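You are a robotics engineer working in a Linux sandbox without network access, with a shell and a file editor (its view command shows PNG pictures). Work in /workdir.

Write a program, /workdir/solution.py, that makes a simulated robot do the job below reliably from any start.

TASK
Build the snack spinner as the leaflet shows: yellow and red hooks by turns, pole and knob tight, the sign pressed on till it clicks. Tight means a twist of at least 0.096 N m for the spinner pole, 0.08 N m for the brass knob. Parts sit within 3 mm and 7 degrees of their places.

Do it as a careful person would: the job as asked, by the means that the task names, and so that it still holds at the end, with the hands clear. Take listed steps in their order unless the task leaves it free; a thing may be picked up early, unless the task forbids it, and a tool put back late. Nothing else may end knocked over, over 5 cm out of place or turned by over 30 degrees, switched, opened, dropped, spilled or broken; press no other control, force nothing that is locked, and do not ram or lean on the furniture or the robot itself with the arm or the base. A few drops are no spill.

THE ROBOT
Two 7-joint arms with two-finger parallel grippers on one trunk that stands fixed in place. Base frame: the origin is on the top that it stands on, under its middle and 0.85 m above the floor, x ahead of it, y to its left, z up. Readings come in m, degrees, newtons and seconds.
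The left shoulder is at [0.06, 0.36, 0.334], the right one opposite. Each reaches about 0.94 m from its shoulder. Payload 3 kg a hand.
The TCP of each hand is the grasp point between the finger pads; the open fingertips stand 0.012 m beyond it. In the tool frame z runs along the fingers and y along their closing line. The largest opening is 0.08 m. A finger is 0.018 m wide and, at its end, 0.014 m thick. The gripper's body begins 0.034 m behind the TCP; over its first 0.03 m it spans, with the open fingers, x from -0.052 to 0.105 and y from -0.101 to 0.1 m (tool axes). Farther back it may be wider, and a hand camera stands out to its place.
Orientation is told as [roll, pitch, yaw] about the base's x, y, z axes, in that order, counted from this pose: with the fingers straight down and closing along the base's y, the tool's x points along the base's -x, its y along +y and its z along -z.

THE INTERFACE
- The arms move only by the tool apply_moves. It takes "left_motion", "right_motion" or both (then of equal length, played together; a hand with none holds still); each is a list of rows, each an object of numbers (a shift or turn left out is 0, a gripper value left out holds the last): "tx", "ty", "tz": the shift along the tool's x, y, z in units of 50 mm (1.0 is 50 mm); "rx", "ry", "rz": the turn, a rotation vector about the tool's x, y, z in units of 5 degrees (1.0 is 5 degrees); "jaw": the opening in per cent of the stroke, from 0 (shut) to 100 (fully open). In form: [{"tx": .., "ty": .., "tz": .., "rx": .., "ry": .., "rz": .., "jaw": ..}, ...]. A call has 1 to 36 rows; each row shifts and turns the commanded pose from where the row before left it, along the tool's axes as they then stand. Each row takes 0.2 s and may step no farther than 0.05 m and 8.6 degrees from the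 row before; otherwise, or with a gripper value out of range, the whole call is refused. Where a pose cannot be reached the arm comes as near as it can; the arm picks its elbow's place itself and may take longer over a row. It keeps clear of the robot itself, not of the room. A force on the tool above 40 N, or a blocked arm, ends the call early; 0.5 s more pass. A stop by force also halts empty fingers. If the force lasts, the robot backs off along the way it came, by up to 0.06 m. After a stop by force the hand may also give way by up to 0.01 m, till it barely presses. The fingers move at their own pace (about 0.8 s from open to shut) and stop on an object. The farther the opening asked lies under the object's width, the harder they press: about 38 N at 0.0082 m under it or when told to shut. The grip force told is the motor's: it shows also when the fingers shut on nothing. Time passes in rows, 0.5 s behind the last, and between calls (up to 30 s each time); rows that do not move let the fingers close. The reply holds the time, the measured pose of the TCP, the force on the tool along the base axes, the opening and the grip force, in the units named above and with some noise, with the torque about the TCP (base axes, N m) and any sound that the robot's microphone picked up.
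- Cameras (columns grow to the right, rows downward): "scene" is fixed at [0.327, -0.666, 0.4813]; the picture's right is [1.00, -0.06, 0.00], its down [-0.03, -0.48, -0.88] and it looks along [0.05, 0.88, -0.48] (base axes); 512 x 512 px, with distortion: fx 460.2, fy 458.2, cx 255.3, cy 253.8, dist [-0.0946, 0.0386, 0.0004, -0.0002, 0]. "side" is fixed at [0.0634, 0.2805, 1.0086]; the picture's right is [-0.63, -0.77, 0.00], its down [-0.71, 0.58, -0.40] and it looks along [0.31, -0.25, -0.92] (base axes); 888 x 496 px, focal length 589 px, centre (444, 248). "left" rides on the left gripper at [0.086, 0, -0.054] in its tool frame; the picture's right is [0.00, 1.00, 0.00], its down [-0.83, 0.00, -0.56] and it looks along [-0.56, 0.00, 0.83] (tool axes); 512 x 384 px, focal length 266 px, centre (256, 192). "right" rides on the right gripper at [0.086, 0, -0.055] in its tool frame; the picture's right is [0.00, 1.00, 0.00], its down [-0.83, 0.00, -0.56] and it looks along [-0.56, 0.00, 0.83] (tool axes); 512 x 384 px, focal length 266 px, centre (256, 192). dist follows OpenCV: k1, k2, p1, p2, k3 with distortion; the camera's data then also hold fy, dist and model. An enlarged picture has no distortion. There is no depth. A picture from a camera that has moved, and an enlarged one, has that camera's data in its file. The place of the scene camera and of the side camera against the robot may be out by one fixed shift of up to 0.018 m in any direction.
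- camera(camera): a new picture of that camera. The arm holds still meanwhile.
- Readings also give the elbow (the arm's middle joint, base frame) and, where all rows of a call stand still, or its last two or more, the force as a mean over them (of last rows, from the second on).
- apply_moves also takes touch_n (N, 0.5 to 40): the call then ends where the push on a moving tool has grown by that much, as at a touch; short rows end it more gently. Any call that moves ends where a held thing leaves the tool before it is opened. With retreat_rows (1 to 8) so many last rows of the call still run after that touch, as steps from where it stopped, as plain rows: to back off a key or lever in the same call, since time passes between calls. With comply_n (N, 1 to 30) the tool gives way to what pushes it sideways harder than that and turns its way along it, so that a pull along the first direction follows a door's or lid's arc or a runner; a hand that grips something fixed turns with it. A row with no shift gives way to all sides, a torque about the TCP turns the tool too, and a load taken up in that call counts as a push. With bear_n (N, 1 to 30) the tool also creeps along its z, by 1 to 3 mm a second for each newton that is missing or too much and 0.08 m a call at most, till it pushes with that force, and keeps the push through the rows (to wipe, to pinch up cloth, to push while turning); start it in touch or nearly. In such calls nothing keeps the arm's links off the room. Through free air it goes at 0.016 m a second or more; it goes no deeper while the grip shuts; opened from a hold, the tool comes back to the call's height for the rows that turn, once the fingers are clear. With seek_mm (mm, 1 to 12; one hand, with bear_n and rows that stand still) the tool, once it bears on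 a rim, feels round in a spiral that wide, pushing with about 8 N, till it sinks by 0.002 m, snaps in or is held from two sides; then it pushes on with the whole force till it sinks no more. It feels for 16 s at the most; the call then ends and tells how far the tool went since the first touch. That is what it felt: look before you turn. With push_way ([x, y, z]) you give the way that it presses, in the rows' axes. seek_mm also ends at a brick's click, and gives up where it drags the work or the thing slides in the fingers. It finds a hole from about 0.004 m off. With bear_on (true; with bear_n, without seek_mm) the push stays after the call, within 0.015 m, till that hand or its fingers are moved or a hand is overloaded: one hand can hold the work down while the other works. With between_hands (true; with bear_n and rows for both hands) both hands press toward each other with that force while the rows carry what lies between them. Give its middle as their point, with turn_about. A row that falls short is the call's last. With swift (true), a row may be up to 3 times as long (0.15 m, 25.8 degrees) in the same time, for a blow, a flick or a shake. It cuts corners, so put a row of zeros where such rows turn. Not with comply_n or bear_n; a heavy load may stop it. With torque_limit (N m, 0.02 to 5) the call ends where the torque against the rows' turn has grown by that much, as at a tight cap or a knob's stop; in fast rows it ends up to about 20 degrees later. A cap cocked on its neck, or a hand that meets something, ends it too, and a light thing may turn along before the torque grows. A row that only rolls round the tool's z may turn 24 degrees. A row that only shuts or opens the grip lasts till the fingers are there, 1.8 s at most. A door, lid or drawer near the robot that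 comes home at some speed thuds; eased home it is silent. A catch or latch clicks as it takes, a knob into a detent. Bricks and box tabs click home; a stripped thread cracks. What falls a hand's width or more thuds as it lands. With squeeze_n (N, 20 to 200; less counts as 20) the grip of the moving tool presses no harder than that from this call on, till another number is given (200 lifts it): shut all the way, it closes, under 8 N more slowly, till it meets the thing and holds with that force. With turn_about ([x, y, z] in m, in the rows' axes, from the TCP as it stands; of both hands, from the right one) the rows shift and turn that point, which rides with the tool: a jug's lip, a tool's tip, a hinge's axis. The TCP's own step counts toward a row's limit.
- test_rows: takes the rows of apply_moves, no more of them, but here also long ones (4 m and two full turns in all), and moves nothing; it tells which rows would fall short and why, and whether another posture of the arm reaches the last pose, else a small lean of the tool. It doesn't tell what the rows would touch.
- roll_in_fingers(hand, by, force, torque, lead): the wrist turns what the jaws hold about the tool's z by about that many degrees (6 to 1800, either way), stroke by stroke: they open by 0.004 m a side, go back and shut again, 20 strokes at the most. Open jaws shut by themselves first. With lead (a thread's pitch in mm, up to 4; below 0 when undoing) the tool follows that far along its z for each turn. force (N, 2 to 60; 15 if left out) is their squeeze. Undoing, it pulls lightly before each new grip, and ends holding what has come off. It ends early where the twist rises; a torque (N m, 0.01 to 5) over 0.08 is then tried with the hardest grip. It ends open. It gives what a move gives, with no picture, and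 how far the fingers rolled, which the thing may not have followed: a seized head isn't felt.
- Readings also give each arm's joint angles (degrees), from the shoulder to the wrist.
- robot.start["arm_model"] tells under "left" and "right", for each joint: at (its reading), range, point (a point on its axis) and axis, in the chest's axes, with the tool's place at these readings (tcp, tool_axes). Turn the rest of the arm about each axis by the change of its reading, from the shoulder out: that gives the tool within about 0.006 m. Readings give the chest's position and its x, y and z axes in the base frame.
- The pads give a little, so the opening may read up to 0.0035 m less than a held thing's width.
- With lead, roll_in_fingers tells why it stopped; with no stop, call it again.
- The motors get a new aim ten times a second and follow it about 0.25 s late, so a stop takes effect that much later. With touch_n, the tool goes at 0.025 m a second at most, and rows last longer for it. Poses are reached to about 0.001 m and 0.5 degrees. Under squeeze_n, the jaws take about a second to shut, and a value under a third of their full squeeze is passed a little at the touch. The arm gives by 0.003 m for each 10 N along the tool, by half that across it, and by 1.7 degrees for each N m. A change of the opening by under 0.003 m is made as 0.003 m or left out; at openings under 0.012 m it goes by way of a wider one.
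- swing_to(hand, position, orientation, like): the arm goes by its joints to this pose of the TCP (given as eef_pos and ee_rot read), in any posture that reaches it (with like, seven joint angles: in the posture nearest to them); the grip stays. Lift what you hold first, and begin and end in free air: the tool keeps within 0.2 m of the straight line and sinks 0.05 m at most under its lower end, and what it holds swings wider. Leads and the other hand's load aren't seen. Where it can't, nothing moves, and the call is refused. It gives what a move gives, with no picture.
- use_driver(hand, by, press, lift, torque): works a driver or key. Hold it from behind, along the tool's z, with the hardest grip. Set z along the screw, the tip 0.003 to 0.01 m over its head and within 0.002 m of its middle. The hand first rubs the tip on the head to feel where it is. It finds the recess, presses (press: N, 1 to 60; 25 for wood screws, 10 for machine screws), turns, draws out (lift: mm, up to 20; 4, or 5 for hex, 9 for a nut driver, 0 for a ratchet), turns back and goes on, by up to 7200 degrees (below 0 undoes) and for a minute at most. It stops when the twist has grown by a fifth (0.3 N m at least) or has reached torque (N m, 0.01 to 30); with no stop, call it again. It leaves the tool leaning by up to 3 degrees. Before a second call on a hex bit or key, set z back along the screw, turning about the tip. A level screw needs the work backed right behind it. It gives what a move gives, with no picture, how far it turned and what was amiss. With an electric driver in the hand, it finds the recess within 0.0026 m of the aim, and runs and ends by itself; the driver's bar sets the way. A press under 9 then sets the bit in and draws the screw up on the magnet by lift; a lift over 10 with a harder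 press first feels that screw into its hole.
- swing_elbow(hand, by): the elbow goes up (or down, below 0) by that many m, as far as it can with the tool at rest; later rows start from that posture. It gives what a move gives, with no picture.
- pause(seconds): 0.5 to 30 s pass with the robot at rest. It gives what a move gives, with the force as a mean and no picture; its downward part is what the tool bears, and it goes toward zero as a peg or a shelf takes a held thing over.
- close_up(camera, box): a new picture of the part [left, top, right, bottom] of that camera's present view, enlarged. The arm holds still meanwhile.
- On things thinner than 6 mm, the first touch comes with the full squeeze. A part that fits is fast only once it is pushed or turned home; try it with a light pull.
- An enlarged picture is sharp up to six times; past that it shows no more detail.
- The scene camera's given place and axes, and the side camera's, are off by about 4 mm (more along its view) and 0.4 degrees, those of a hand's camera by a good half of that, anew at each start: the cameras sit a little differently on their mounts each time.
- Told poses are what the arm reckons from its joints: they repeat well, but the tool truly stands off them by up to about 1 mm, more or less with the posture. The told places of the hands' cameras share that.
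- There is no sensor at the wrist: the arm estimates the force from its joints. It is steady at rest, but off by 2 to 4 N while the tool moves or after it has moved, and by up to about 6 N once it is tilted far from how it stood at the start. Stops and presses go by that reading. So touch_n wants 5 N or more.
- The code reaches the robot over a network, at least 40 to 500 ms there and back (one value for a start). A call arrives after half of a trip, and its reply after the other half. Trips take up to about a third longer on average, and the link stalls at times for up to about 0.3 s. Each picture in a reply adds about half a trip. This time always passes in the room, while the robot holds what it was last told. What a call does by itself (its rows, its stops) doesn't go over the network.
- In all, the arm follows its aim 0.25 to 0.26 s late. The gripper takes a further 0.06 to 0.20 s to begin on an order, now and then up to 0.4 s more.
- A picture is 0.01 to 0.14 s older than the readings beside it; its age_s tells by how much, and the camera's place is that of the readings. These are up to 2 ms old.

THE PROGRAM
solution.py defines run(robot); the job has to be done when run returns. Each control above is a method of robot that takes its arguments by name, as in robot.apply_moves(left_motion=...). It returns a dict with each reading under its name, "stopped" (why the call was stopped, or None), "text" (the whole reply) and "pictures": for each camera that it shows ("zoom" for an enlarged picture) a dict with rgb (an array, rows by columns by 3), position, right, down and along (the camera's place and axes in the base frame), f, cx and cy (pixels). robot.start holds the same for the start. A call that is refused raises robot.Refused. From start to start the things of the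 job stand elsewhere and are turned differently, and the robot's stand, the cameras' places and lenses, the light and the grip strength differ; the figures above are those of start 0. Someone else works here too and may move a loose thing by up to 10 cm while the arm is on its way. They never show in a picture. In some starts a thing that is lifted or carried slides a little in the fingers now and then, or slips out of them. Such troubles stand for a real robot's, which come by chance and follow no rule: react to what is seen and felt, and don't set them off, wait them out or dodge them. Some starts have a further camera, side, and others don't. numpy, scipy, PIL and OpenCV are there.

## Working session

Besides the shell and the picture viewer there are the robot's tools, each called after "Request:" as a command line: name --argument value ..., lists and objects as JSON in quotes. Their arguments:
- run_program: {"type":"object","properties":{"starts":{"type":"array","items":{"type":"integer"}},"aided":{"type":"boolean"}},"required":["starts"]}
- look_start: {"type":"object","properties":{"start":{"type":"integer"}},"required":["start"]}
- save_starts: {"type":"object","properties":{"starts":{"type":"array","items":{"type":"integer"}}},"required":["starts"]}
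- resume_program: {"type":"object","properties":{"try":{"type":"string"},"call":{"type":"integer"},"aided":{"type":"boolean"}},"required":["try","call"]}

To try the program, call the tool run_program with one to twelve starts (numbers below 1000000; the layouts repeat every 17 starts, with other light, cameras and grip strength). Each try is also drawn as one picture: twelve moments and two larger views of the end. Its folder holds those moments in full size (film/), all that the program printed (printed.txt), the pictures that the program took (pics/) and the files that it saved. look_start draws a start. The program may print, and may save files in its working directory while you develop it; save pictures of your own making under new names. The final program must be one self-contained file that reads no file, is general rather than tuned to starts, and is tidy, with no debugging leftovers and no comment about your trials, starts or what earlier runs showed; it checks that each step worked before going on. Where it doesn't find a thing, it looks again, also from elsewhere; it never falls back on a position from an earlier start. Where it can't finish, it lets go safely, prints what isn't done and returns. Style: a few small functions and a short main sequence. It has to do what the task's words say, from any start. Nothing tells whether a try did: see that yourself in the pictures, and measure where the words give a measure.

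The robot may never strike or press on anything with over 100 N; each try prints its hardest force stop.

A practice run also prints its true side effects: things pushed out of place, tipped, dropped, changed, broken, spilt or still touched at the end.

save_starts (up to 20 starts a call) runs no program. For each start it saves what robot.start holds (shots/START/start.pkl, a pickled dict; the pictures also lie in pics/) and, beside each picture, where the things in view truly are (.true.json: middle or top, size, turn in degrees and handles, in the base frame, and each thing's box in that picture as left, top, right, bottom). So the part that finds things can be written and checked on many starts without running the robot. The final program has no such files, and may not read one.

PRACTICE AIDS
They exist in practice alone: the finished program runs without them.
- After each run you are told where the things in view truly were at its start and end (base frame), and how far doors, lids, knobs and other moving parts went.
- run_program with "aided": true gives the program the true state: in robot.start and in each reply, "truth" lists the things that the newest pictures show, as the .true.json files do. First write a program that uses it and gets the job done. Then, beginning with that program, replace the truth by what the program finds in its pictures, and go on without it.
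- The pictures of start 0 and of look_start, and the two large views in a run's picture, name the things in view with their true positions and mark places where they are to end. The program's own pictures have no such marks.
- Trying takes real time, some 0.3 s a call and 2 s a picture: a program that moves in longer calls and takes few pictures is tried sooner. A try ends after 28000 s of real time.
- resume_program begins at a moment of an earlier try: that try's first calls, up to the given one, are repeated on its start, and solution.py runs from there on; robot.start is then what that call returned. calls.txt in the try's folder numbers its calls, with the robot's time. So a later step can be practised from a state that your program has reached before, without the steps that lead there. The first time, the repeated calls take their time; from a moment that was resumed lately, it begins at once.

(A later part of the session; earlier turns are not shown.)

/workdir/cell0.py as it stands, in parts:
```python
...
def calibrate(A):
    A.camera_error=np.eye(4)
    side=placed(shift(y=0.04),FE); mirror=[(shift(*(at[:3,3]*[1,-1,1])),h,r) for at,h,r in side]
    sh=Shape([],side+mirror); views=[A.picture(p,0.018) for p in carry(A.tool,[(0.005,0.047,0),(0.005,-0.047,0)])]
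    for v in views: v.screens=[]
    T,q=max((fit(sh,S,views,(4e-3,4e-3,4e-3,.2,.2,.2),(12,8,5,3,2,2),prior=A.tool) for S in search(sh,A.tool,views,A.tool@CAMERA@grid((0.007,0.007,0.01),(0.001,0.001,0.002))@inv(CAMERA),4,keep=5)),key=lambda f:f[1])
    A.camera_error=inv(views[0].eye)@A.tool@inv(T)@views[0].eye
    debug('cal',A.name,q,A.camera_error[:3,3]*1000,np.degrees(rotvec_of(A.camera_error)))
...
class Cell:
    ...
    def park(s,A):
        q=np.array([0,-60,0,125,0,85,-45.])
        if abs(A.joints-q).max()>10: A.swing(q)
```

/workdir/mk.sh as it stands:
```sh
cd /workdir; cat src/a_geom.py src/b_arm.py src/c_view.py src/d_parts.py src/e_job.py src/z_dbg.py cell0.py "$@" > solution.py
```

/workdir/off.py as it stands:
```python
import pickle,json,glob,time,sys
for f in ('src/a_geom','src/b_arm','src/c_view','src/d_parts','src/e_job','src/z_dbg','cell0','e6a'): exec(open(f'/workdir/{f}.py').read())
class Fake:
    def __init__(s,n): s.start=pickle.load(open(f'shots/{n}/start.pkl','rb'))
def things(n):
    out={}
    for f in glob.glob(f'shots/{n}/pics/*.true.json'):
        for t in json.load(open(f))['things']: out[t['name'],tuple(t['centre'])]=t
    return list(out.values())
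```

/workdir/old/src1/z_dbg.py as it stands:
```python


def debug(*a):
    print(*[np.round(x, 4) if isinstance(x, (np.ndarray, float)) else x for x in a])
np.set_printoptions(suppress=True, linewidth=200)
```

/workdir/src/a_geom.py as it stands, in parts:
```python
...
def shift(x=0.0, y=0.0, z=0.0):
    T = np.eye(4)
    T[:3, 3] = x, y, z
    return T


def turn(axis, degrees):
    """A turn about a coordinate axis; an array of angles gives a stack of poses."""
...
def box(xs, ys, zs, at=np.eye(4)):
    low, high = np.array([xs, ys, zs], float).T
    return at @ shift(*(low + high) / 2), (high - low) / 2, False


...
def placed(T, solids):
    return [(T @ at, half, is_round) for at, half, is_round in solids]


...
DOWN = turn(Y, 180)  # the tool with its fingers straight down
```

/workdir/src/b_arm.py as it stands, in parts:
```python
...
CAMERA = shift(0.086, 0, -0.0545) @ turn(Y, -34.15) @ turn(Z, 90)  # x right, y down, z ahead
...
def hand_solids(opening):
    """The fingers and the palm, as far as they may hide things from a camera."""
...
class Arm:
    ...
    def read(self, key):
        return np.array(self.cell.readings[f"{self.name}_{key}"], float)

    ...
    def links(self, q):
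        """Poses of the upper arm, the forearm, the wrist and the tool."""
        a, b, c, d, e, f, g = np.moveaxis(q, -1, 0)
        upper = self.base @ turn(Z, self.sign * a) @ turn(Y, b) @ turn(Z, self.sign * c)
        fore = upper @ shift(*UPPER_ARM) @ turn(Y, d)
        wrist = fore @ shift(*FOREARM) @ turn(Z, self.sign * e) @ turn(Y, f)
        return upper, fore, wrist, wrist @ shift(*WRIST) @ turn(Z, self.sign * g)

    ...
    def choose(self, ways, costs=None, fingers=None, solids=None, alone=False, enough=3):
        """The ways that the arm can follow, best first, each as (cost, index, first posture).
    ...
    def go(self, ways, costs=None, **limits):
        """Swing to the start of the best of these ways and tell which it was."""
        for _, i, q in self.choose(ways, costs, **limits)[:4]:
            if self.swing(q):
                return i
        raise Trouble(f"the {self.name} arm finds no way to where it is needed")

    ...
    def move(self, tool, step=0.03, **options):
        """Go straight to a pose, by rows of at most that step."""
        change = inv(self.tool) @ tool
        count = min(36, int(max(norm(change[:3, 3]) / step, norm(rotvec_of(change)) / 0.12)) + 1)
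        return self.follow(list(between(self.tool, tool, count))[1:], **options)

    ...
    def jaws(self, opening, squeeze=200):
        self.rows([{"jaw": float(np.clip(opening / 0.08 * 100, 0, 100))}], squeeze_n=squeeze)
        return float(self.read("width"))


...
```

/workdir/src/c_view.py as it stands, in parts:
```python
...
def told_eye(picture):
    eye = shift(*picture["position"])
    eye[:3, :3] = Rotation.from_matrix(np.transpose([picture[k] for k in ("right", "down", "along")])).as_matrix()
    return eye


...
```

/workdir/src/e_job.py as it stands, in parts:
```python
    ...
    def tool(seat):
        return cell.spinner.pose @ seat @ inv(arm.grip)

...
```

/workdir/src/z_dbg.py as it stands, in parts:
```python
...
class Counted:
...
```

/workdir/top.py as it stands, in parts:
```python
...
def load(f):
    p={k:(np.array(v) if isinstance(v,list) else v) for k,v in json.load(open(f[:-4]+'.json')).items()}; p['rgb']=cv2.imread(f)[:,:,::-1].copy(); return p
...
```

```bash
cd /workdir && python3 -c "
exec(open('off.py').read())
for n in range(17):
    T={}
    for t in things(n): T.setdefault(t['name'],t)
    s=Fake(n).start
    def f(k): return '%s(%.3f,%.3f,%.3f|%d,%d)'%(k.split()[-1][:4],*T[k]['centre'],T[k]['yaw'],T[k].get('tilt',0)) if k in T else '-'
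    print(n,*[f(k) for k in ('spinner foot','spinner pole','snack sign','bearing ring','spinner hub','brass knob','hook board','spinner leaflet')])
    print('     ',np.round(s['left_eef_pos'],2),np.round(s['right_eef_pos'],2),np.round(s['pictures']['scene']['position'],2),s['left_joint angles'])
"
```

```text
0 foot(0.313,0.119,0.018|-63,0) pole(0.392,-0.176,0.106|-88,0) sign(0.450,-0.128,0.042|-88,0) ring(0.206,-0.225,0.004|179,0) hub(0.375,-0.047,0.019|-82,17) knob(0.230,0.065,0.013|87,91) boar(0.345,0.350,0.011|-90,0) leaf(0.613,0.038,0.133|-94,0)
      [0.39 0.54 0.29] [ 0.64 -0.02  0.32] [ 0.33 -0.67  0.48] [-30.9, -26.1, 2.2, 152.2, 1.3, 53.9, -29.6]
1 foot(0.318,0.190,0.018|-133,0) pole(0.381,-0.078,0.106|-93,0) sign(0.443,-0.036,0.042|-93,0) ring(0.436,-0.129,0.004|89,0) hub(0.354,-0.007,0.021|-93,0) knob(0.292,-0.096,0.023|-43,91) boar(0.342,0.449,0.011|-89,0) leaf(0.638,0.128,0.133|-90,0)
      [0.4  0.5  0.31] [0.53 0.04 0.34] [-0.27 -0.44  0.38] [-22.4, -30.8, -0.5, 152.0, -0.4, 58.7, -22.5]
2 foot(0.275,0.154,0.018|177,0) pole(0.401,-0.218,0.106|-87,0) sign(0.459,-0.170,0.042|-87,0) ring(0.293,-0.091,0.009|74,25) hub(0.393,-0.091,0.019|65,17) knob(0.307,-0.162,0.023|85,91) boar(0.345,0.350,0.011|-90,0) leaf(0.613,0.164,0.133|-88,0)
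      [0.45 0.5  0.35] [0.56 0.07 0.33] [ 0.27 -0.69  0.45] [-20.9, -24.6, 0.6, 141.3, 0.3, 63.3, -20.5]
3 foot(0.274,0.104,0.018|-131,0) pole(0.389,-0.163,0.106|-87,0) sign(0.447,-0.116,0.042|-87,0) ring(0.259,-0.153,0.014|135,0) hub(0.356,-0.095,0.021|-87,0) knob(0.325,-0.174,0.023|39,91) boar(0.345,0.350,0.011|-90,0) leaf(0.620,0.066,0.133|-88,0)
      [0.41 0.49 0.36] [0.63 0.03 0.3 ] [ 0.15 -0.65  0.34] [-20.2, -31.6, -0.5, 145.8, -0.3, 65.8, -20.5]
4 foot(0.362,0.116,0.018|-107,0) pole(0.375,-0.185,0.106|-90,0) sign(0.435,-0.140,0.042|-90,0) ring(0.221,-0.169,0.014|-156,0) hub(0.203,-0.088,0.017|90,13) knob(0.289,-0.169,0.023|116,91) boar(0.355,0.354,0.011|-78,0) leaf(0.626,0.098,0.133|-90,0)
      [0.35 0.43 0.34] [ 0.51 -0.03  0.3 ] [ 0.29 -0.67  0.42] [-11.7, -46.9, -2.3, 157.6, -1.8, 69.2, -12.6]
5 foot(0.273,0.144,0.018|2,0) pole(0.372,-0.218,0.106|-85,0) sign(0.428,-0.168,0.042|-85,0) ring(0.222,-0.131,0.014|-147,0) hub(0.326,-0.095,0.019|64,18) knob(0.092,-0.206,0.013|-12,91) boar(0.350,0.352,0.011|-90,0) leaf(0.628,0.091,0.133|-90,0)
      [0.45 0.5  0.33] [0.55 0.07 0.3 ] [ 0.32 -0.67  0.5 ] [-19.5, -23.1, -0.1, 142.9, -0.1, 60.1, -19.5]
6 foot(0.325,0.109,0.018|-14,0) pole(0.382,-0.195,0.106|-89,0) sign(0.441,-0.148,0.042|-89,0) ring(0.233,-0.132,0.014|-75,0) hub(0.321,-0.070,0.020|97,19) knob(0.248,-0.218,0.023|-101,91) boar(0.348,0.354,0.011|-98,0) leaf(0.634,0.108,0.133|-92,0)
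      [0.37 0.52 0.3 ] [ 0.61 -0.01  0.28] [ 0.2  -0.66  0.45] [-27.7, -33.3, 0.7, 156.4, 0.4, 57.0, -27.5]
7 foot(0.258,0.218,0.018|-128,0) pole(0.387,-0.125,0.106|-92,0) sign(0.449,-0.082,0.042|-92,0) ring(0.420,0.041,0.004|-160,0) hub(0.325,-0.119,0.021|-16,0) knob(0.259,-0.014,0.023|169,91) boar(0.363,0.455,0.011|-82,0) leaf(0.634,0.208,0.133|-88,0)
      [0.44 0.5  0.36] [0.55 0.08 0.33] [-0.11  0.89  0.42] [-19.4, -25.5, -0.3, 140.9, -0.1, 64.6, -19.6]
8 foot(0.362,0.165,0.018|-113,0) pole(0.391,-0.139,0.106|-93,0) sign(0.454,-0.098,0.042|-93,0) ring(0.231,-0.117,0.011|74,33) hub(0.360,-0.027,0.021|-138,0) knob(0.277,-0.077,0.023|0,91) boar(0.357,0.401,0.011|-85,0) leaf(0.613,0.112,0.133|-92,0)
      [0.38 0.55 0.31] [0.53 0.05 0.27] [ 0.14 -0.56  0.52] [-33.5, -29.7, 2.0, 151.1, 1.2, 58.7, -32.4]
9 foot(0.244,0.098,0.018|-106,0) pole(0.350,-0.204,0.106|-111,0) sign(0.422,-0.183,0.042|-111,0) ring(0.483,-0.134,0.011|-180,39) hub(0.350,-0.070,0.020|103,19) knob(0.270,-0.162,0.023|95,91) boar(0.339,0.348,0.011|-94,0) leaf(0.624,0.095,0.133|-93,0)
      [0.46 0.48 0.25] [0.64 0.02 0.26] [ 0.22 -0.65  0.53] [-18.7, -15.2, 1.4, 148.6, 0.5, 46.7, -17.8]
10 foot(0.330,0.143,0.018|85,0) pole(0.356,-0.201,0.106|-93,0) sign(0.418,-0.159,0.042|-93,0) ring(0.427,-0.081,0.012|127,43) hub(0.330,-0.129,0.021|-93,0) knob(0.286,-0.227,0.023|-115,91) boar(0.356,0.351,0.011|-92,0) leaf(0.599,0.099,0.133|-90,0)
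      [0.37 0.49 0.3 ] [0.55 0.09 0.34] [ 0.1  -0.68  0.32] [-26.1, -37.3, 3.9, 158.2, 2.8, 59.1, -24.4]
11 foot(0.282,0.115,0.018|-160,0) pole(0.375,-0.169,0.106|-95,0) sign(0.439,-0.130,0.042|-95,0) ring(0.293,-0.111,0.014|-5,0) hub(0.351,-0.096,0.021|-95,0) knob(0.281,-0.056,0.023|-76,91) boar(0.354,0.346,0.011|-94,0) leaf(0.607,0.059,0.133|-89,0)
      [0.45 0.5  0.35] [0.55 0.08 0.3 ] [ 0.26 -0.66  0.4 ] [-19.3, -23.9, -0.1, 141.0, 0.0, 63.0, -19.3]
12 foot(0.370,0.095,0.018|-23,0) pole(0.366,-0.222,0.106|-98,0) sign(0.431,-0.185,0.042|-98,0) ring(0.248,-0.051,0.004|32,0) hub(0.348,-0.109,0.021|22,0) knob(0.289,-0.207,0.023|50,91) boar(0.364,0.348,0.011|-95,0) leaf(0.630,0.059,0.133|-88,0)
      [0.42 0.36 0.35] [0.58 0.02 0.28] [ 0.31 -0.71  0.45] [0.2, -33.6, -0.8, 148.5, -0.4, 65.1, -0.2]
13 foot(0.354,0.152,0.018|176,0) pole(0.375,-0.185,0.106|-90,0) sign(0.435,-0.140,0.042|-90,0) ring(0.484,-0.209,0.004|55,0) hub(0.377,-0.067,0.021|171,0) - boar(0.345,0.350,0.011|-90,0) leaf(0.626,0.029,0.133|-91,0)
      [0.43 0.47 0.34] [0.55 0.01 0.32] [ 0.09 -0.67  0.53] [-15.0, -28.4, -0.9, 145.4, -0.5, 63.1, -15.6]
14 foot(0.301,0.099,0.018|58,0) pole(0.365,-0.229,0.106|-86,0) sign(0.422,-0.180,0.042|-86,0) ring(0.217,-0.138,0.014|-66,0) hub(0.365,-0.168,0.021|15,0) knob(0.213,-0.200,0.023|-131,91) boar(0.345,0.350,0.011|-90,0) leaf(0.593,0.127,0.133|-92,0)
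      [0.41 0.53 0.29] [0.56 0.07 0.33] [ 0.09 -0.97  0.62] [-28.6, -24.2, 3.0, 150.5, 1.5, 53.7, -26.8]
15 foot(0.301,0.130,0.018|-178,0) pole(0.361,-0.192,0.106|-93,0) sign(0.424,-0.150,0.042|-93,0) ring(0.464,-0.165,0.010|-122,34) hub(0.357,-0.055,0.017|-41,13) knob(0.163,-0.010,0.013|-44,91) boar(0.358,0.355,0.011|-92,0) leaf(0.627,0.130,0.133|-86,0)
      [0.46 0.49 0.3 ] [0.55 0.1  0.34] [ 0.3  -0.68  0.38] [-18.8, -18.9, 1.4, 144.6, 0.6, 54.4, -17.7]
16 foot(0.254,0.105,0.018|8,0) pole(0.362,-0.205,0.106|-89,0) sign(0.421,-0.160,0.042|-89,0) ring(0.223,-0.149,0.014|147,0) hub(0.307,-0.098,0.021|14,0) knob(0.287,-0.203,0.023|-110,91) boar(0.345,0.346,0.011|-93,0) leaf(0.613,0.071,0.133|-83,0)
      [0.42 0.41 0.36] [0.62 0.07 0.29] [-0.29  0.62  0.46] [-6.8, -34.7, -1.2, 148.1, -0.8, 66.7, -7.5]
```

```bash
cd /workdir && cat > t.py <<'EOF'
exec(open('off.py').read())
c=Cell(Fake(3)); R,L=c.arms
c.obstacles=lambda but=():[box((0.12,1),(-2,2),(0.9,2)),box((0.68,1),(-2,2),(0,2)),box((0.19,1),(0.52,1),(0,2)),box((0.15,1),(-1,1),(0,0.3)),box((-0.4,0.02),(-0.03,0.03),(0,1))]
q=np.array([0,-60,0,125,0,85,-45.]); print(R.links(q)[3].round(2))
def viewpoint(x,y,z,yaw,pitch): return shift(x,y,z)@turn(Z,yaw)@DOWN@turn(Y,34.15-pitch)@shift(-0.086,0,0.0545)
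for A,a in ((R,(0.3,-0.1,0.48,0,8)),(L,(0.3,0.3,0.48,0,8)),(R,(0.2,0.05,0.58,0,30)),(L,(0.2,0.15,0.58,0,30)),(R,(0.3,0.1,0.48,0,8)),(R,(0.33,-0.3,0.48,90,20)),(L,(0.35,0.2,0.48,-90,20)),(R,(0.5,-0.1,0.48,180,20)),(R,(0.2,-0.15,0.48,0,0))):
    T=viewpoint(*a); print(A.name,a,(T@CAMERA)[:3,2].round(2),T[:3,3].round(2),[(round(k,2),q.round()) for k,i,q in A.choose([[T]],alone=True)])
EOF
python3 t.py
```

```text
[[-0.61 -0.61  0.5   0.32]
 [-0.71  0.71  0.   -0.36]
 [-0.35 -0.35 -0.87  0.67]
 [ 0.    0.    0.    1.  ]]
right (0.3, -0.1, 0.48, 0, 8) [ 0.14  0.   -0.99] [ 0.35 -0.1   0.39] [(np.float64(0.21), array([ 30., -16.,   4., 125.,  15.,  93.,  31.]))]
left (0.3, 0.3, 0.48, 0, 8) [ 0.14  0.   -0.99] [0.35 0.3  0.39] [(np.float64(0.15), array([  5., -29.,   3., 136.,   5.,  99.,   7.]))]
right (0.2, 0.05, 0.58, 0, 30) [ 0.5   0.   -0.87] [0.28 0.05 0.52] [(np.float64(0.27), array([ 35., -16.,  21., 107.,   9.,  91.,  55.]))]
left (0.2, 0.15, 0.58, 0, 30) [ 0.5   0.   -0.87] [0.28 0.15 0.52] [(np.float64(0.34), array([ 21., -43.,  13., 128.,  11.,  98.,  31.]))]
right (0.3, 0.1, 0.48, 0, 8) [ 0.14  0.   -0.99] [0.35 0.1  0.39] [(np.float64(0.35), array([53.,  8., -4., 99., 20., 91., 47.]))]
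right (0.33, -0.3, 0.48, 90, 20) [ 0.    0.34 -0.94] [ 0.33 -0.23  0.41] [(np.float64(0.37), array([ 29., -43.,   3., 146., -10.,  85., -57.]))]
left (0.35, 0.2, 0.48, -90, 20) [ 0.   -0.34 -0.94] [0.35 0.13 0.41] [(np.float64(0.17), array([ 30., -29.,  11., 134.,  -6.,  83., -49.]))]
right (0.5, -0.1, 0.48, 180, 20) [-0.34  0.   -0.94] [ 0.43 -0.1   0.41] [(np.float64(0.47), array([  39.,  -26.,   -1.,  137.,  -11.,   58., -137.]))]
right (0.2, -0.15, 0.48, 0, 0) [ 0.  0. -1.] [ 0.24 -0.15  0.39] [(np.float64(0.32), array([ 29., -33.,   4., 142.,  20., 101.,  31.]))]
```

```bash
cd /workdir && cat > e9.py <<'EOF'
def viewpoint(x,y,z,yaw,pitch): return shift(x,y,z)@turn(Z,yaw)@DOWN@turn(Y,34.15-pitch)@shift(-0.086,0,0.0545)
def run(robot):
    c=Cell(Counted(robot)); R,L=c.arms
    c.obstacles=lambda but=():[box((0.12,1),(-2,2),(0.9,2)),box((0.68,1),(-2,2),(0,2)),box((0.19,1),(0.52,1),(0,2)),box((0.15,1),(-1,1),(0,0.3)),box((-0.4,0.02),(-0.03,0.03),(0,1))]
    L.move(shift(y=min(0,0.36-L.tool[1,3]))@L.tool); R.move(shift(0.5,R.tool[1,3],0.42)@DOWN)
    calibrate(L); calibrate(R); L.jaws(0); R.jaws(0)
    out=[]; truth={}
    for A,a,n in ((R,(0.3,-0.1,0.48,0,8),4),(R,(0.2,0.05,0.58,0,30),2),(L,(0.3,0.3,0.48,0,8),3)):
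        c.park(A.other); A.go([[viewpoint(*a)]])
        r=robot.camera(camera=A.name)
        for t in r.get('truth',[]): truth[t['name'],tuple(t['centre'])]=t
        p=r['pictures'][A.name]; big=np.zeros((384*n,512*n,3),np.uint8)
        for i in range(n):
            for j in range(n):
                b=[512*i/n,384*j/n,512*(i+1)/n,384*(j+1)/n]; b=[int(np.floor(b[0])),int(b[1]),int(np.floor(b[0]))+int(np.ceil(512/n)),int(b[3])]; b[2]=min(b[2],512)
                z=robot.close_up(camera=A.name,box=b)['pictures']['zoom']
                s=266*n/z['f']; M=np.array([[s,0,256*n-0.5-s*(z['cx']-0.5)],[0,s,192*n-0.5-s*(z['cy']-0.5)]])
                w=cv2.warpAffine(z['rgb'],M,(512*n,384*n),flags=cv2.INTER_LINEAR,borderMode=cv2.BORDER_REPLICATE)
                big[384*j:384*(j+1),512*i:512*(i+1)]=w[384*j:384*(j+1),512*i:512*(i+1)]
        screens=[s for arm in c.arms for s in placed(arm.tool,hand_solids(arm.read('width')))]
        out.append(dict(whole={k:p[k] for k in ('rgb','f','cx','cy')},big=dict(rgb=big,f=p['f']*n,cx=256*n,cy=192*n),eye=told_eye(p)@A.camera_error,screens=screens))
    pickle.dump((out,list(truth.values())),open('survey.pkl','wb'))
EOF
sh mk.sh e9.py
```

```text
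(no output)
```

Request:
run_program --starts '[0,1,2,4,5,6]' --aided true

```text
start 0: the program ran to its end; ended at 25 s after 48 calls; force stops 0; side effects: none; picture: runs/041_start0/film.png
truly, at the start (base frame, m): spinner foot middle [0.313, 0.119, 0.018], turned -63.0 degrees; bearing ring middle [0.206, -0.225, 0.004], turned 179.0 degrees; spinner hub middle [0.375, -0.047, 0.019], turned -82.0 degrees; yellow hook middle [0.245, 0.354, 0.023], turned -90.0 degrees; yellow hook middle [0.285, 0.354, 0.023], turned -90.0 degrees; red hook middle [0.325, 0.354, 0.023], turned -90.0 degrees; red hook middle [0.365, 0.354, 0.023], turned -90.0 degrees; yellow hook middle [0.405, 0.354, 0.023], turned -90.0 degrees; red hook middle [0.445, 0.354, 0.023], turned -90.0 degrees; spinner pole middle [0.392, -0.176, 0.106], turned -88.0 degrees; brass knob middle [0.23, 0.065, 0.013], turned 87.0 degrees; snack sign middle [0.45, -0.128, 0.042], turned -88.0 degrees; spinner leaflet middle [0.613, 0.038, 0.133], turned -94.0 degrees; right curtain middle [0.175, 0.723, 0.359], slid to 0.6446 (shut 0.0, open 0.806); bean packet middle [0.18, 0.59, 0.06], turned -90.0 degrees; hook board middle [0.345, 0.35, 0.011], turned -90.0 degrees
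truly, at the end (base frame, m): spinner foot middle [0.313, 0.119, 0.018], turned -63.0 degrees; bearing ring middle [0.206, -0.225, 0.004], turned 179.0 degrees; spinner hub middle [0.375, -0.047, 0.019], turned -82.0 degrees; yellow hook middle [0.245, 0.354, 0.023], turned -90.0 degrees; yellow hook middle [0.285, 0.354, 0.023], turned -90.0 degrees; red hook middle [0.325, 0.354, 0.023], turned -90.0 degrees; red hook middle [0.365, 0.354, 0.023], turned -90.0 degrees; yellow hook middle [0.405, 0.354, 0.023], turned -90.0 degrees; red hook middle [0.445, 0.354, 0.023], turned -90.0 degrees; spinner pole middle [0.392, -0.176, 0.106], turned -88.0 degrees; brass knob middle [0.23, 0.065, 0.013], turned 87.0 degrees; snack sign middle [0.45, -0.128, 0.042], turned -88.0 degrees; hook board middle [0.345, 0.35, 0.011], turned -90.0 degrees; crown cap middle [0.392, -0.351, 0.273], turned -76.0 degrees; crown cap middle [0.421, -0.485, 0.273], turned -98.0 degrees; crown cap middle [0.49, -0.343, 0.273], turned -52.0 degrees
truly, parts that move: right curtain slides from 0 (shut) to 806 (open) mm: 644.6 at the start, 644.6 to 644.6 on the way, 644.6 at the end; ring pull turns from 0 (shut) to 85 (open) degrees: -0 at the start, -0 to -0 on the way, -0 at the end
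cal left 0.84 [ 1.75  1.05 -2.62] [ 0.01 -0.08 -0.2 ]
cal right 0.86 [-0.11 -1.18 -1.25] [ 0.05 -0.01 -0.02]
refused left [-16. -37.  16. 159.  12.  57. -10.] [  0. -60.   0. 125.   0.  85. -45.]

start 1: the program ran to its end; ended at 40 s after 48 calls; force stops 0; side effects: none; picture: runs/041_start1/film.png
truly, at the start (base frame, m): spinner foot middle [0.318, 0.19, 0.018], turned -133.0 degrees; bearing ring middle [0.436, -0.129, 0.004], turned 89.0 degrees; spinner hub middle [0.354, -0.007, 0.021], turned -93.0 degrees; yellow hook middle [0.242, 0.452, 0.023], turned -89.0 degrees; yellow hook middle [0.282, 0.452, 0.023], turned -89.0 degrees; red hook middle [0.322, 0.453, 0.023], turned -89.0 degrees; red hook middle [0.362, 0.453, 0.023], turned -89.0 degrees; yellow hook middle [0.402, 0.454, 0.023], turned -89.0 degrees; red hook middle [0.442, 0.454, 0.023], turned -89.0 degrees; spinner pole middle [0.381, -0.078, 0.106], turned -93.0 degrees; brass knob middle [0.292, -0.096, 0.023], turned -43.0 degrees; snack sign middle [0.443, -0.036, 0.042], turned -93.0 degrees; spinner leaflet middle [0.638, 0.128, 0.133], turned -90.0 degrees; hook board middle [0.342, 0.449, 0.011], turned -89.0 degrees; crown cap middle [0.392, -0.251, 0.273], turned -76.0 degrees; beer bottle middle [0.49, -0.243, 0.137], turned -52.0 degrees
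truly, at the end (base frame, m): spinner foot middle [0.318, 0.19, 0.018], turned -133.0 degrees; bearing ring middle [0.436, -0.129, 0.004], turned 89.0 degrees; spinner hub middle [0.354, -0.007, 0.021], turned -93.0 degrees; yellow hook middle [0.242, 0.452, 0.023], turned -89.0 degrees; yellow hook middle [0.282, 0.452, 0.023], turned -89.0 degrees; red hook middle [0.322, 0.453, 0.023], turned -89.0 degrees; red hook middle [0.362, 0.453, 0.023], turned -89.0 degrees; yellow hook middle [0.402, 0.454, 0.023], turned -89.0 degrees; red hook middle [0.442, 0.454, 0.023], turned -89.0 degrees; spinner pole middle [0.381, -0.078, 0.106], turned -93.0 degrees; brass knob middle [0.292, -0.096, 0.023], turned -43.0 degrees; snack sign middle [0.443, -0.036, 0.042], turned -93.0 degrees; crown cap middle [0.421, -0.385, 0.273], turned -98.0 degrees; hook board middle [0.342, 0.449, 0.011], turned -89.0 degrees; crown cap middle [0.392, -0.251, 0.273], turned -76.0 degrees; crown cap middle [0.513, -0.363, 0.273], turned -112.0 degrees
truly, parts that move: ring pull turns from 0 (shut) to 85 (open) degrees: -0 at the start, -0 to -0 on the way, -0 at the end
cal left 0.9 [-1.53  2.72 -4.24] [ 0.01 -0.07 -0.11]
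cal right 0.87 [ 2.69  0.18 -0.56] [ 0.02  0.03 -0.03]
refused left [-12. -38.  12. 156.   8.  61.  -7.] [  0. -60.   0. 125.   0.  85. -45.]

start 2: the program ran to its end; ended at 30 s after 48 calls; force stops 0; side effects: none; picture: runs/041_start2/film.png
truly, at the start (base frame, m): spinner foot middle [0.275, 0.154, 0.018], turned 177.0 degrees; bearing ring middle [0.293, -0.091, 0.009], turned 74.0 degrees; spinner hub middle [0.393, -0.091, 0.019], turned 65.0 degrees; yellow hook middle [0.245, 0.354, 0.023], turned -90.0 degrees; yellow hook middle [0.285, 0.354, 0.023], turned -90.0 degrees; red hook middle [0.325, 0.354, 0.023], turned -90.0 degrees; red hook middle [0.365, 0.354, 0.023], turned -90.0 degrees; yellow hook middle [0.405, 0.354, 0.023], turned -90.0 degrees; red hook middle [0.445, 0.354, 0.023], turned -90.0 degrees; spinner pole middle [0.401, -0.218, 0.106], turned -87.0 degrees; brass knob middle [0.307, -0.162, 0.023], turned 85.0 degrees; snack sign middle [0.459, -0.17, 0.042], turned -87.0 degrees; spinner leaflet middle [0.613, 0.164, 0.133], turned -88.0 degrees; right curtain middle [0.176, 0.723, 0.359], slid to 0.6446 (shut 0.0, open 0.806); hook board middle [0.345, 0.35, 0.011], turned -90.0 degrees; bean packet middle [0.18, 0.59, 0.06], turned -90.0 degrees
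truly, at the end (base frame, m): spinner foot middle [0.275, 0.154, 0.018], turned 177.0 degrees; bearing ring middle [0.293, -0.091, 0.009], turned 74.0 degrees; spinner hub middle [0.393, -0.091, 0.019], turned 65.0 degrees; yellow hook middle [0.245, 0.354, 0.023], turned -90.0 degrees; yellow hook middle [0.285, 0.354, 0.023], turned -90.0 degrees; red hook middle [0.325, 0.354, 0.023], turned -90.0 degrees; red hook middle [0.365, 0.354, 0.023], turned -90.0 degrees; yellow hook middle [0.405, 0.354, 0.023], turned -90.0 degrees; red hook middle [0.445, 0.354, 0.023], turned -90.0 degrees; spinner pole middle [0.401, -0.218, 0.106], turned -87.0 degrees; brass knob middle [0.307, -0.162, 0.023], turned 85.0 degrees; snack sign middle [0.459, -0.17, 0.042], turned -87.0 degrees; hook board middle [0.345, 0.35, 0.011], turned -90.0 degrees; crown cap middle [0.392, -0.351, 0.273], turned -76.0 degrees; spinner leaflet middle [0.613, 0.164, 0.133], turned -88.0 degrees; crown cap middle [0.49, -0.343, 0.273], turned -52.0 degrees
truly, parts that move: right curtain slides from 0 (shut) to 806 (open) mm: 644.6 at the start, 644.6 to 644.6 on the way, 644.6 at the end; ring pull turns from 0 (shut) to 85 (open) degrees: -0 at the start, -0 to -0 on the way, -0 at the end
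cal left 0.82 [1.61 0.5  1.39] [0.03 0.01 0.03]
cal right 0.9 [ 2.02 -0.88 -3.75] [ 0.02  0.03 -0.  ]
refused left [-13. -30.  12. 145.   6.  64.  -6.] [  0. -60.   0. 125.   0.  85. -45.]

start 4: the program ran to its end; ended at 31 s after 46 calls; force stops 0; side effects: none; picture: runs/041_start4/film.png
truly, at the start (base frame, m): spinner foot middle [0.362, 0.116, 0.018], turned -107.0 degrees; bearing ring middle [0.221, -0.169, 0.014], turned -156.0 degrees; spinner hub middle [0.203, -0.088, 0.017], turned 90.0 degrees; yellow hook middle [0.256, 0.337, 0.023], turned -78.0 degrees; yellow hook middle [0.295, 0.345, 0.023], turned -78.0 degrees; red hook middle [0.334, 0.354, 0.023], turned -78.0 degrees; red hook middle [0.373, 0.362, 0.023], turned -78.0 degrees; yellow hook middle [0.412, 0.371, 0.023], turned -78.0 degrees; red hook middle [0.452, 0.379, 0.023], turned -78.0 degrees; spinner pole middle [0.375, -0.185, 0.106], turned -90.0 degrees; brass knob middle [0.289, -0.169, 0.023], turned 116.0 degrees; snack sign middle [0.435, -0.14, 0.042], turned -90.0 degrees; spinner leaflet middle [0.626, 0.098, 0.133], turned -90.0 degrees; crown cap middle [0.49, -0.343, 0.273], turned -52.0 degrees; right curtain middle [0.175, 0.723, 0.359], slid to 0.6446 (shut 0.0, open 0.806); hook board middle [0.355, 0.354, 0.011], turned -78.0 degrees
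truly, at the end (base frame, m): spinner foot middle [0.362, 0.116, 0.018], turned -107.0 degrees; bearing ring middle [0.221, -0.169, 0.014], turned -156.0 degrees; spinner hub middle [0.203, -0.088, 0.017], turned 90.0 degrees; yellow hook middle [0.256, 0.337, 0.023], turned -78.0 degrees; yellow hook middle [0.295, 0.345, 0.023], turned -78.0 degrees; red hook middle [0.334, 0.354, 0.023], turned -78.0 degrees; red hook middle [0.373, 0.362, 0.023], turned -78.0 degrees; yellow hook middle [0.412, 0.371, 0.023], turned -78.0 degrees; red hook middle [0.452, 0.379, 0.023], turned -78.0 degrees; spinner pole middle [0.375, -0.185, 0.106], turned -90.0 degrees; brass knob middle [0.289, -0.169, 0.023], turned 116.0 degrees; snack sign middle [0.435, -0.14, 0.042], turned -90.0 degrees; hook board middle [0.355, 0.354, 0.011], turned -78.0 degrees; crown cap middle [0.392, -0.351, 0.273], turned -76.0 degrees; crown cap middle [0.421, -0.485, 0.273], turned -98.0 degrees; crown cap middle [0.49, -0.343, 0.273], turned -52.0 degrees
truly, parts that move: right curtain slides from 0 (shut) to 806 (open) mm: 644.6 at the start, 644.6 to 644.6 on the way, 644.6 at the end; ring pull turns from 0 (shut) to 85 (open) degrees: -0 at the start, -0 to -0 on the way, -0 at the end
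cal left 0.83 [2.24 0.97 2.54] [0.04 0.   0.11]
cal right 0.88 [ 2.44 -0.22 -1.92] [0.04 0.06 0.06]

start 5: the program ran to its end; ended at 29 s after 48 calls; force stops 0; side effects: none; picture: runs/041_start5/film.png
truly, at the start (base frame, m): spinner foot middle [0.273, 0.144, 0.018], turned 2.0 degrees; bearing ring middle [0.222, -0.131, 0.014], turned -147.0 degrees; spinner hub middle [0.326, -0.095, 0.019], turned 64.0 degrees; yellow hook middle [0.25, 0.355, 0.023], turned -90.0 degrees; yellow hook middle [0.29, 0.356, 0.023], turned -90.0 degrees; red hook middle [0.33, 0.356, 0.023], turned -90.0 degrees; red hook middle [0.37, 0.356, 0.023], turned -90.0 degrees; yellow hook middle [0.41, 0.356, 0.023], turned -90.0 degrees; red hook middle [0.45, 0.356, 0.023], turned -90.0 degrees; spinner pole middle [0.372, -0.218, 0.106], turned -85.0 degrees; brass knob middle [0.092, -0.206, 0.013], turned -12.0 degrees; snack sign middle [0.428, -0.168, 0.042], turned -85.0 degrees; spinner leaflet middle [0.628, 0.091, 0.133], turned -90.0 degrees; right curtain middle [0.176, 0.723, 0.359], slid to 0.6446 (shut 0.0, open 0.806); hook board middle [0.35, 0.352, 0.011], turned -90.0 degrees; bean packet middle [0.18, 0.59, 0.06], turned -90.0 degrees
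truly, at the end (base frame, m): spinner foot middle [0.273, 0.144, 0.018], turned 2.0 degrees; bearing ring middle [0.222, -0.131, 0.014], turned -147.0 degrees; spinner hub middle [0.326, -0.095, 0.019], turned 64.0 degrees; yellow hook middle [0.25, 0.355, 0.023], turned -90.0 degrees; yellow hook middle [0.29, 0.356, 0.023], turned -90.0 degrees; red hook middle [0.33, 0.356, 0.023], turned -90.0 degrees; red hook middle [0.37, 0.356, 0.023], turned -90.0 degrees; yellow hook middle [0.41, 0.356, 0.023], turned -90.0 degrees; red hook middle [0.45, 0.356, 0.023], turned -90.0 degrees; spinner pole middle [0.372, -0.218, 0.106], turned -85.0 degrees; brass knob middle [0.092, -0.206, 0.013], turned -12.0 degrees; snack sign middle [0.428, -0.168, 0.042], turned -85.0 degrees; hook board middle [0.35, 0.352, 0.011], turned -90.0 degrees; crown cap middle [0.392, -0.351, 0.273], turned -76.0 degrees; crown cap middle [0.421, -0.485, 0.273], turned -98.0 degrees; crown cap middle [0.49, -0.343, 0.273], turned -52.0 degrees
truly, parts that move: right curtain slides from 0 (shut) to 806 (open) mm: 644.6 at the start, 644.6 to 644.6 on the way, 644.6 at the end; ring pull turns from 0 (shut) to 85 (open) degrees: -0 at the start, -0 to -0 on the way, -0 at the end
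cal left 0.87 [ 0.39  1.28 -1.84] [ 0.05 -0.05 -0.06]
cal right 0.89 [2.77 2.86 0.17] [0.   0.05 0.05]
refused left [-11. -28.  10. 147.   6.  61.  -5.] [  0. -60.   0. 125.   0.  85. -45.]

start 6: the program ran to its end; ended at 29 s after 46 calls; force stops 0; side effects: none; picture: runs/041_start6/film.png
truly, at the start (base frame, m): spinner foot middle [0.325, 0.109, 0.018], turned -14.0 degrees; bearing ring middle [0.233, -0.132, 0.014], turned -75.0 degrees; spinner hub middle [0.321, -0.07, 0.02], turned 97.0 degrees; yellow hook middle [0.25, 0.372, 0.023], turned -98.0 degrees; yellow hook middle [0.289, 0.367, 0.023], turned -98.0 degrees; red hook middle [0.329, 0.361, 0.023], turned -98.0 degrees; red hook middle [0.369, 0.356, 0.023], turned -98.0 degrees; yellow hook middle [0.408, 0.35, 0.023], turned -98.0 degrees; red hook middle [0.448, 0.345, 0.023], turned -98.0 degrees; spinner pole middle [0.382, -0.195, 0.106], turned -89.0 degrees; brass knob middle [0.248, -0.218, 0.023], turned -101.0 degrees; snack sign middle [0.441, -0.148, 0.042], turned -89.0 degrees; spinner leaflet middle [0.634, 0.108, 0.133], turned -92.0 degrees; right curtain middle [0.176, 0.723, 0.359], slid to 0.6446 (shut 0.0, open 0.806); bean packet middle [0.18, 0.59, 0.06], turned -90.0 degrees; hook board middle [0.348, 0.354, 0.011], turned -98.0 degrees
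truly, at the end (base frame, m): spinner foot middle [0.325, 0.109, 0.018], turned -14.0 degrees; bearing ring middle [0.233, -0.132, 0.014], turned -75.0 degrees; spinner hub middle [0.321, -0.07, 0.02], turned 97.0 degrees; yellow hook middle [0.25, 0.372, 0.023], turned -98.0 degrees; yellow hook middle [0.289, 0.367, 0.023], turned -98.0 degrees; red hook middle [0.329, 0.361, 0.023], turned -98.0 degrees; red hook middle [0.369, 0.356, 0.023], turned -98.0 degrees; yellow hook middle [0.408, 0.35, 0.023], turned -98.0 degrees; red hook middle [0.448, 0.345, 0.023], turned -98.0 degrees; spinner pole middle [0.382, -0.195, 0.106], turned -89.0 degrees; brass knob middle [0.248, -0.218, 0.023], turned -101.0 degrees; snack sign middle [0.441, -0.148, 0.042], turned -89.0 degrees; hook board middle [0.348, 0.354, 0.011], turned -98.0 degrees; crown cap middle [0.392, -0.351, 0.273], turned -76.0 degrees; crown cap middle [0.49, -0.343, 0.273], turned -52.0 degrees; crown cap middle [0.513, -0.463, 0.273], turned -112.0 degrees
truly, parts that move: right curtain slides from 0 (shut) to 806 (open) mm: 644.6 at the start, 644.6 to 644.6 on the way, 644.6 at the end; ring pull turns from 0 (shut) to 85 (open) degrees: -0 at the start, -0 to -0 on the way, -0 at the end
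cal left 0.89 [ 2.61  0.35 -2.52] [ 0.03 -0.11 -0.22]
cal right 0.83 [-0.78 -0.68  5.59] [ 0.06 -0.01 -0.07]
```

```bash
cd /workdir && mkdir -p surveys && for d in runs/041_start*; do cp $d/survey.pkl surveys/${d##*start}.pkl; done; cat > t.py <<'EOF'
import pickle,cv2,numpy as np
rows=[]
for n in (0,1,5):
    out,T=pickle.load(open(f'surveys/{n}.pkl','rb'))
    rows.append(np.hstack([cv2.resize(o['big']['rgb'],(600,450),interpolation=cv2.INTER_AREA) for o in out]))
cv2.imwrite('/tmp/m.png',np.vstack(rows)[:,:,::-1])
EOF
python3 t.py
```

```text
(no output)
```

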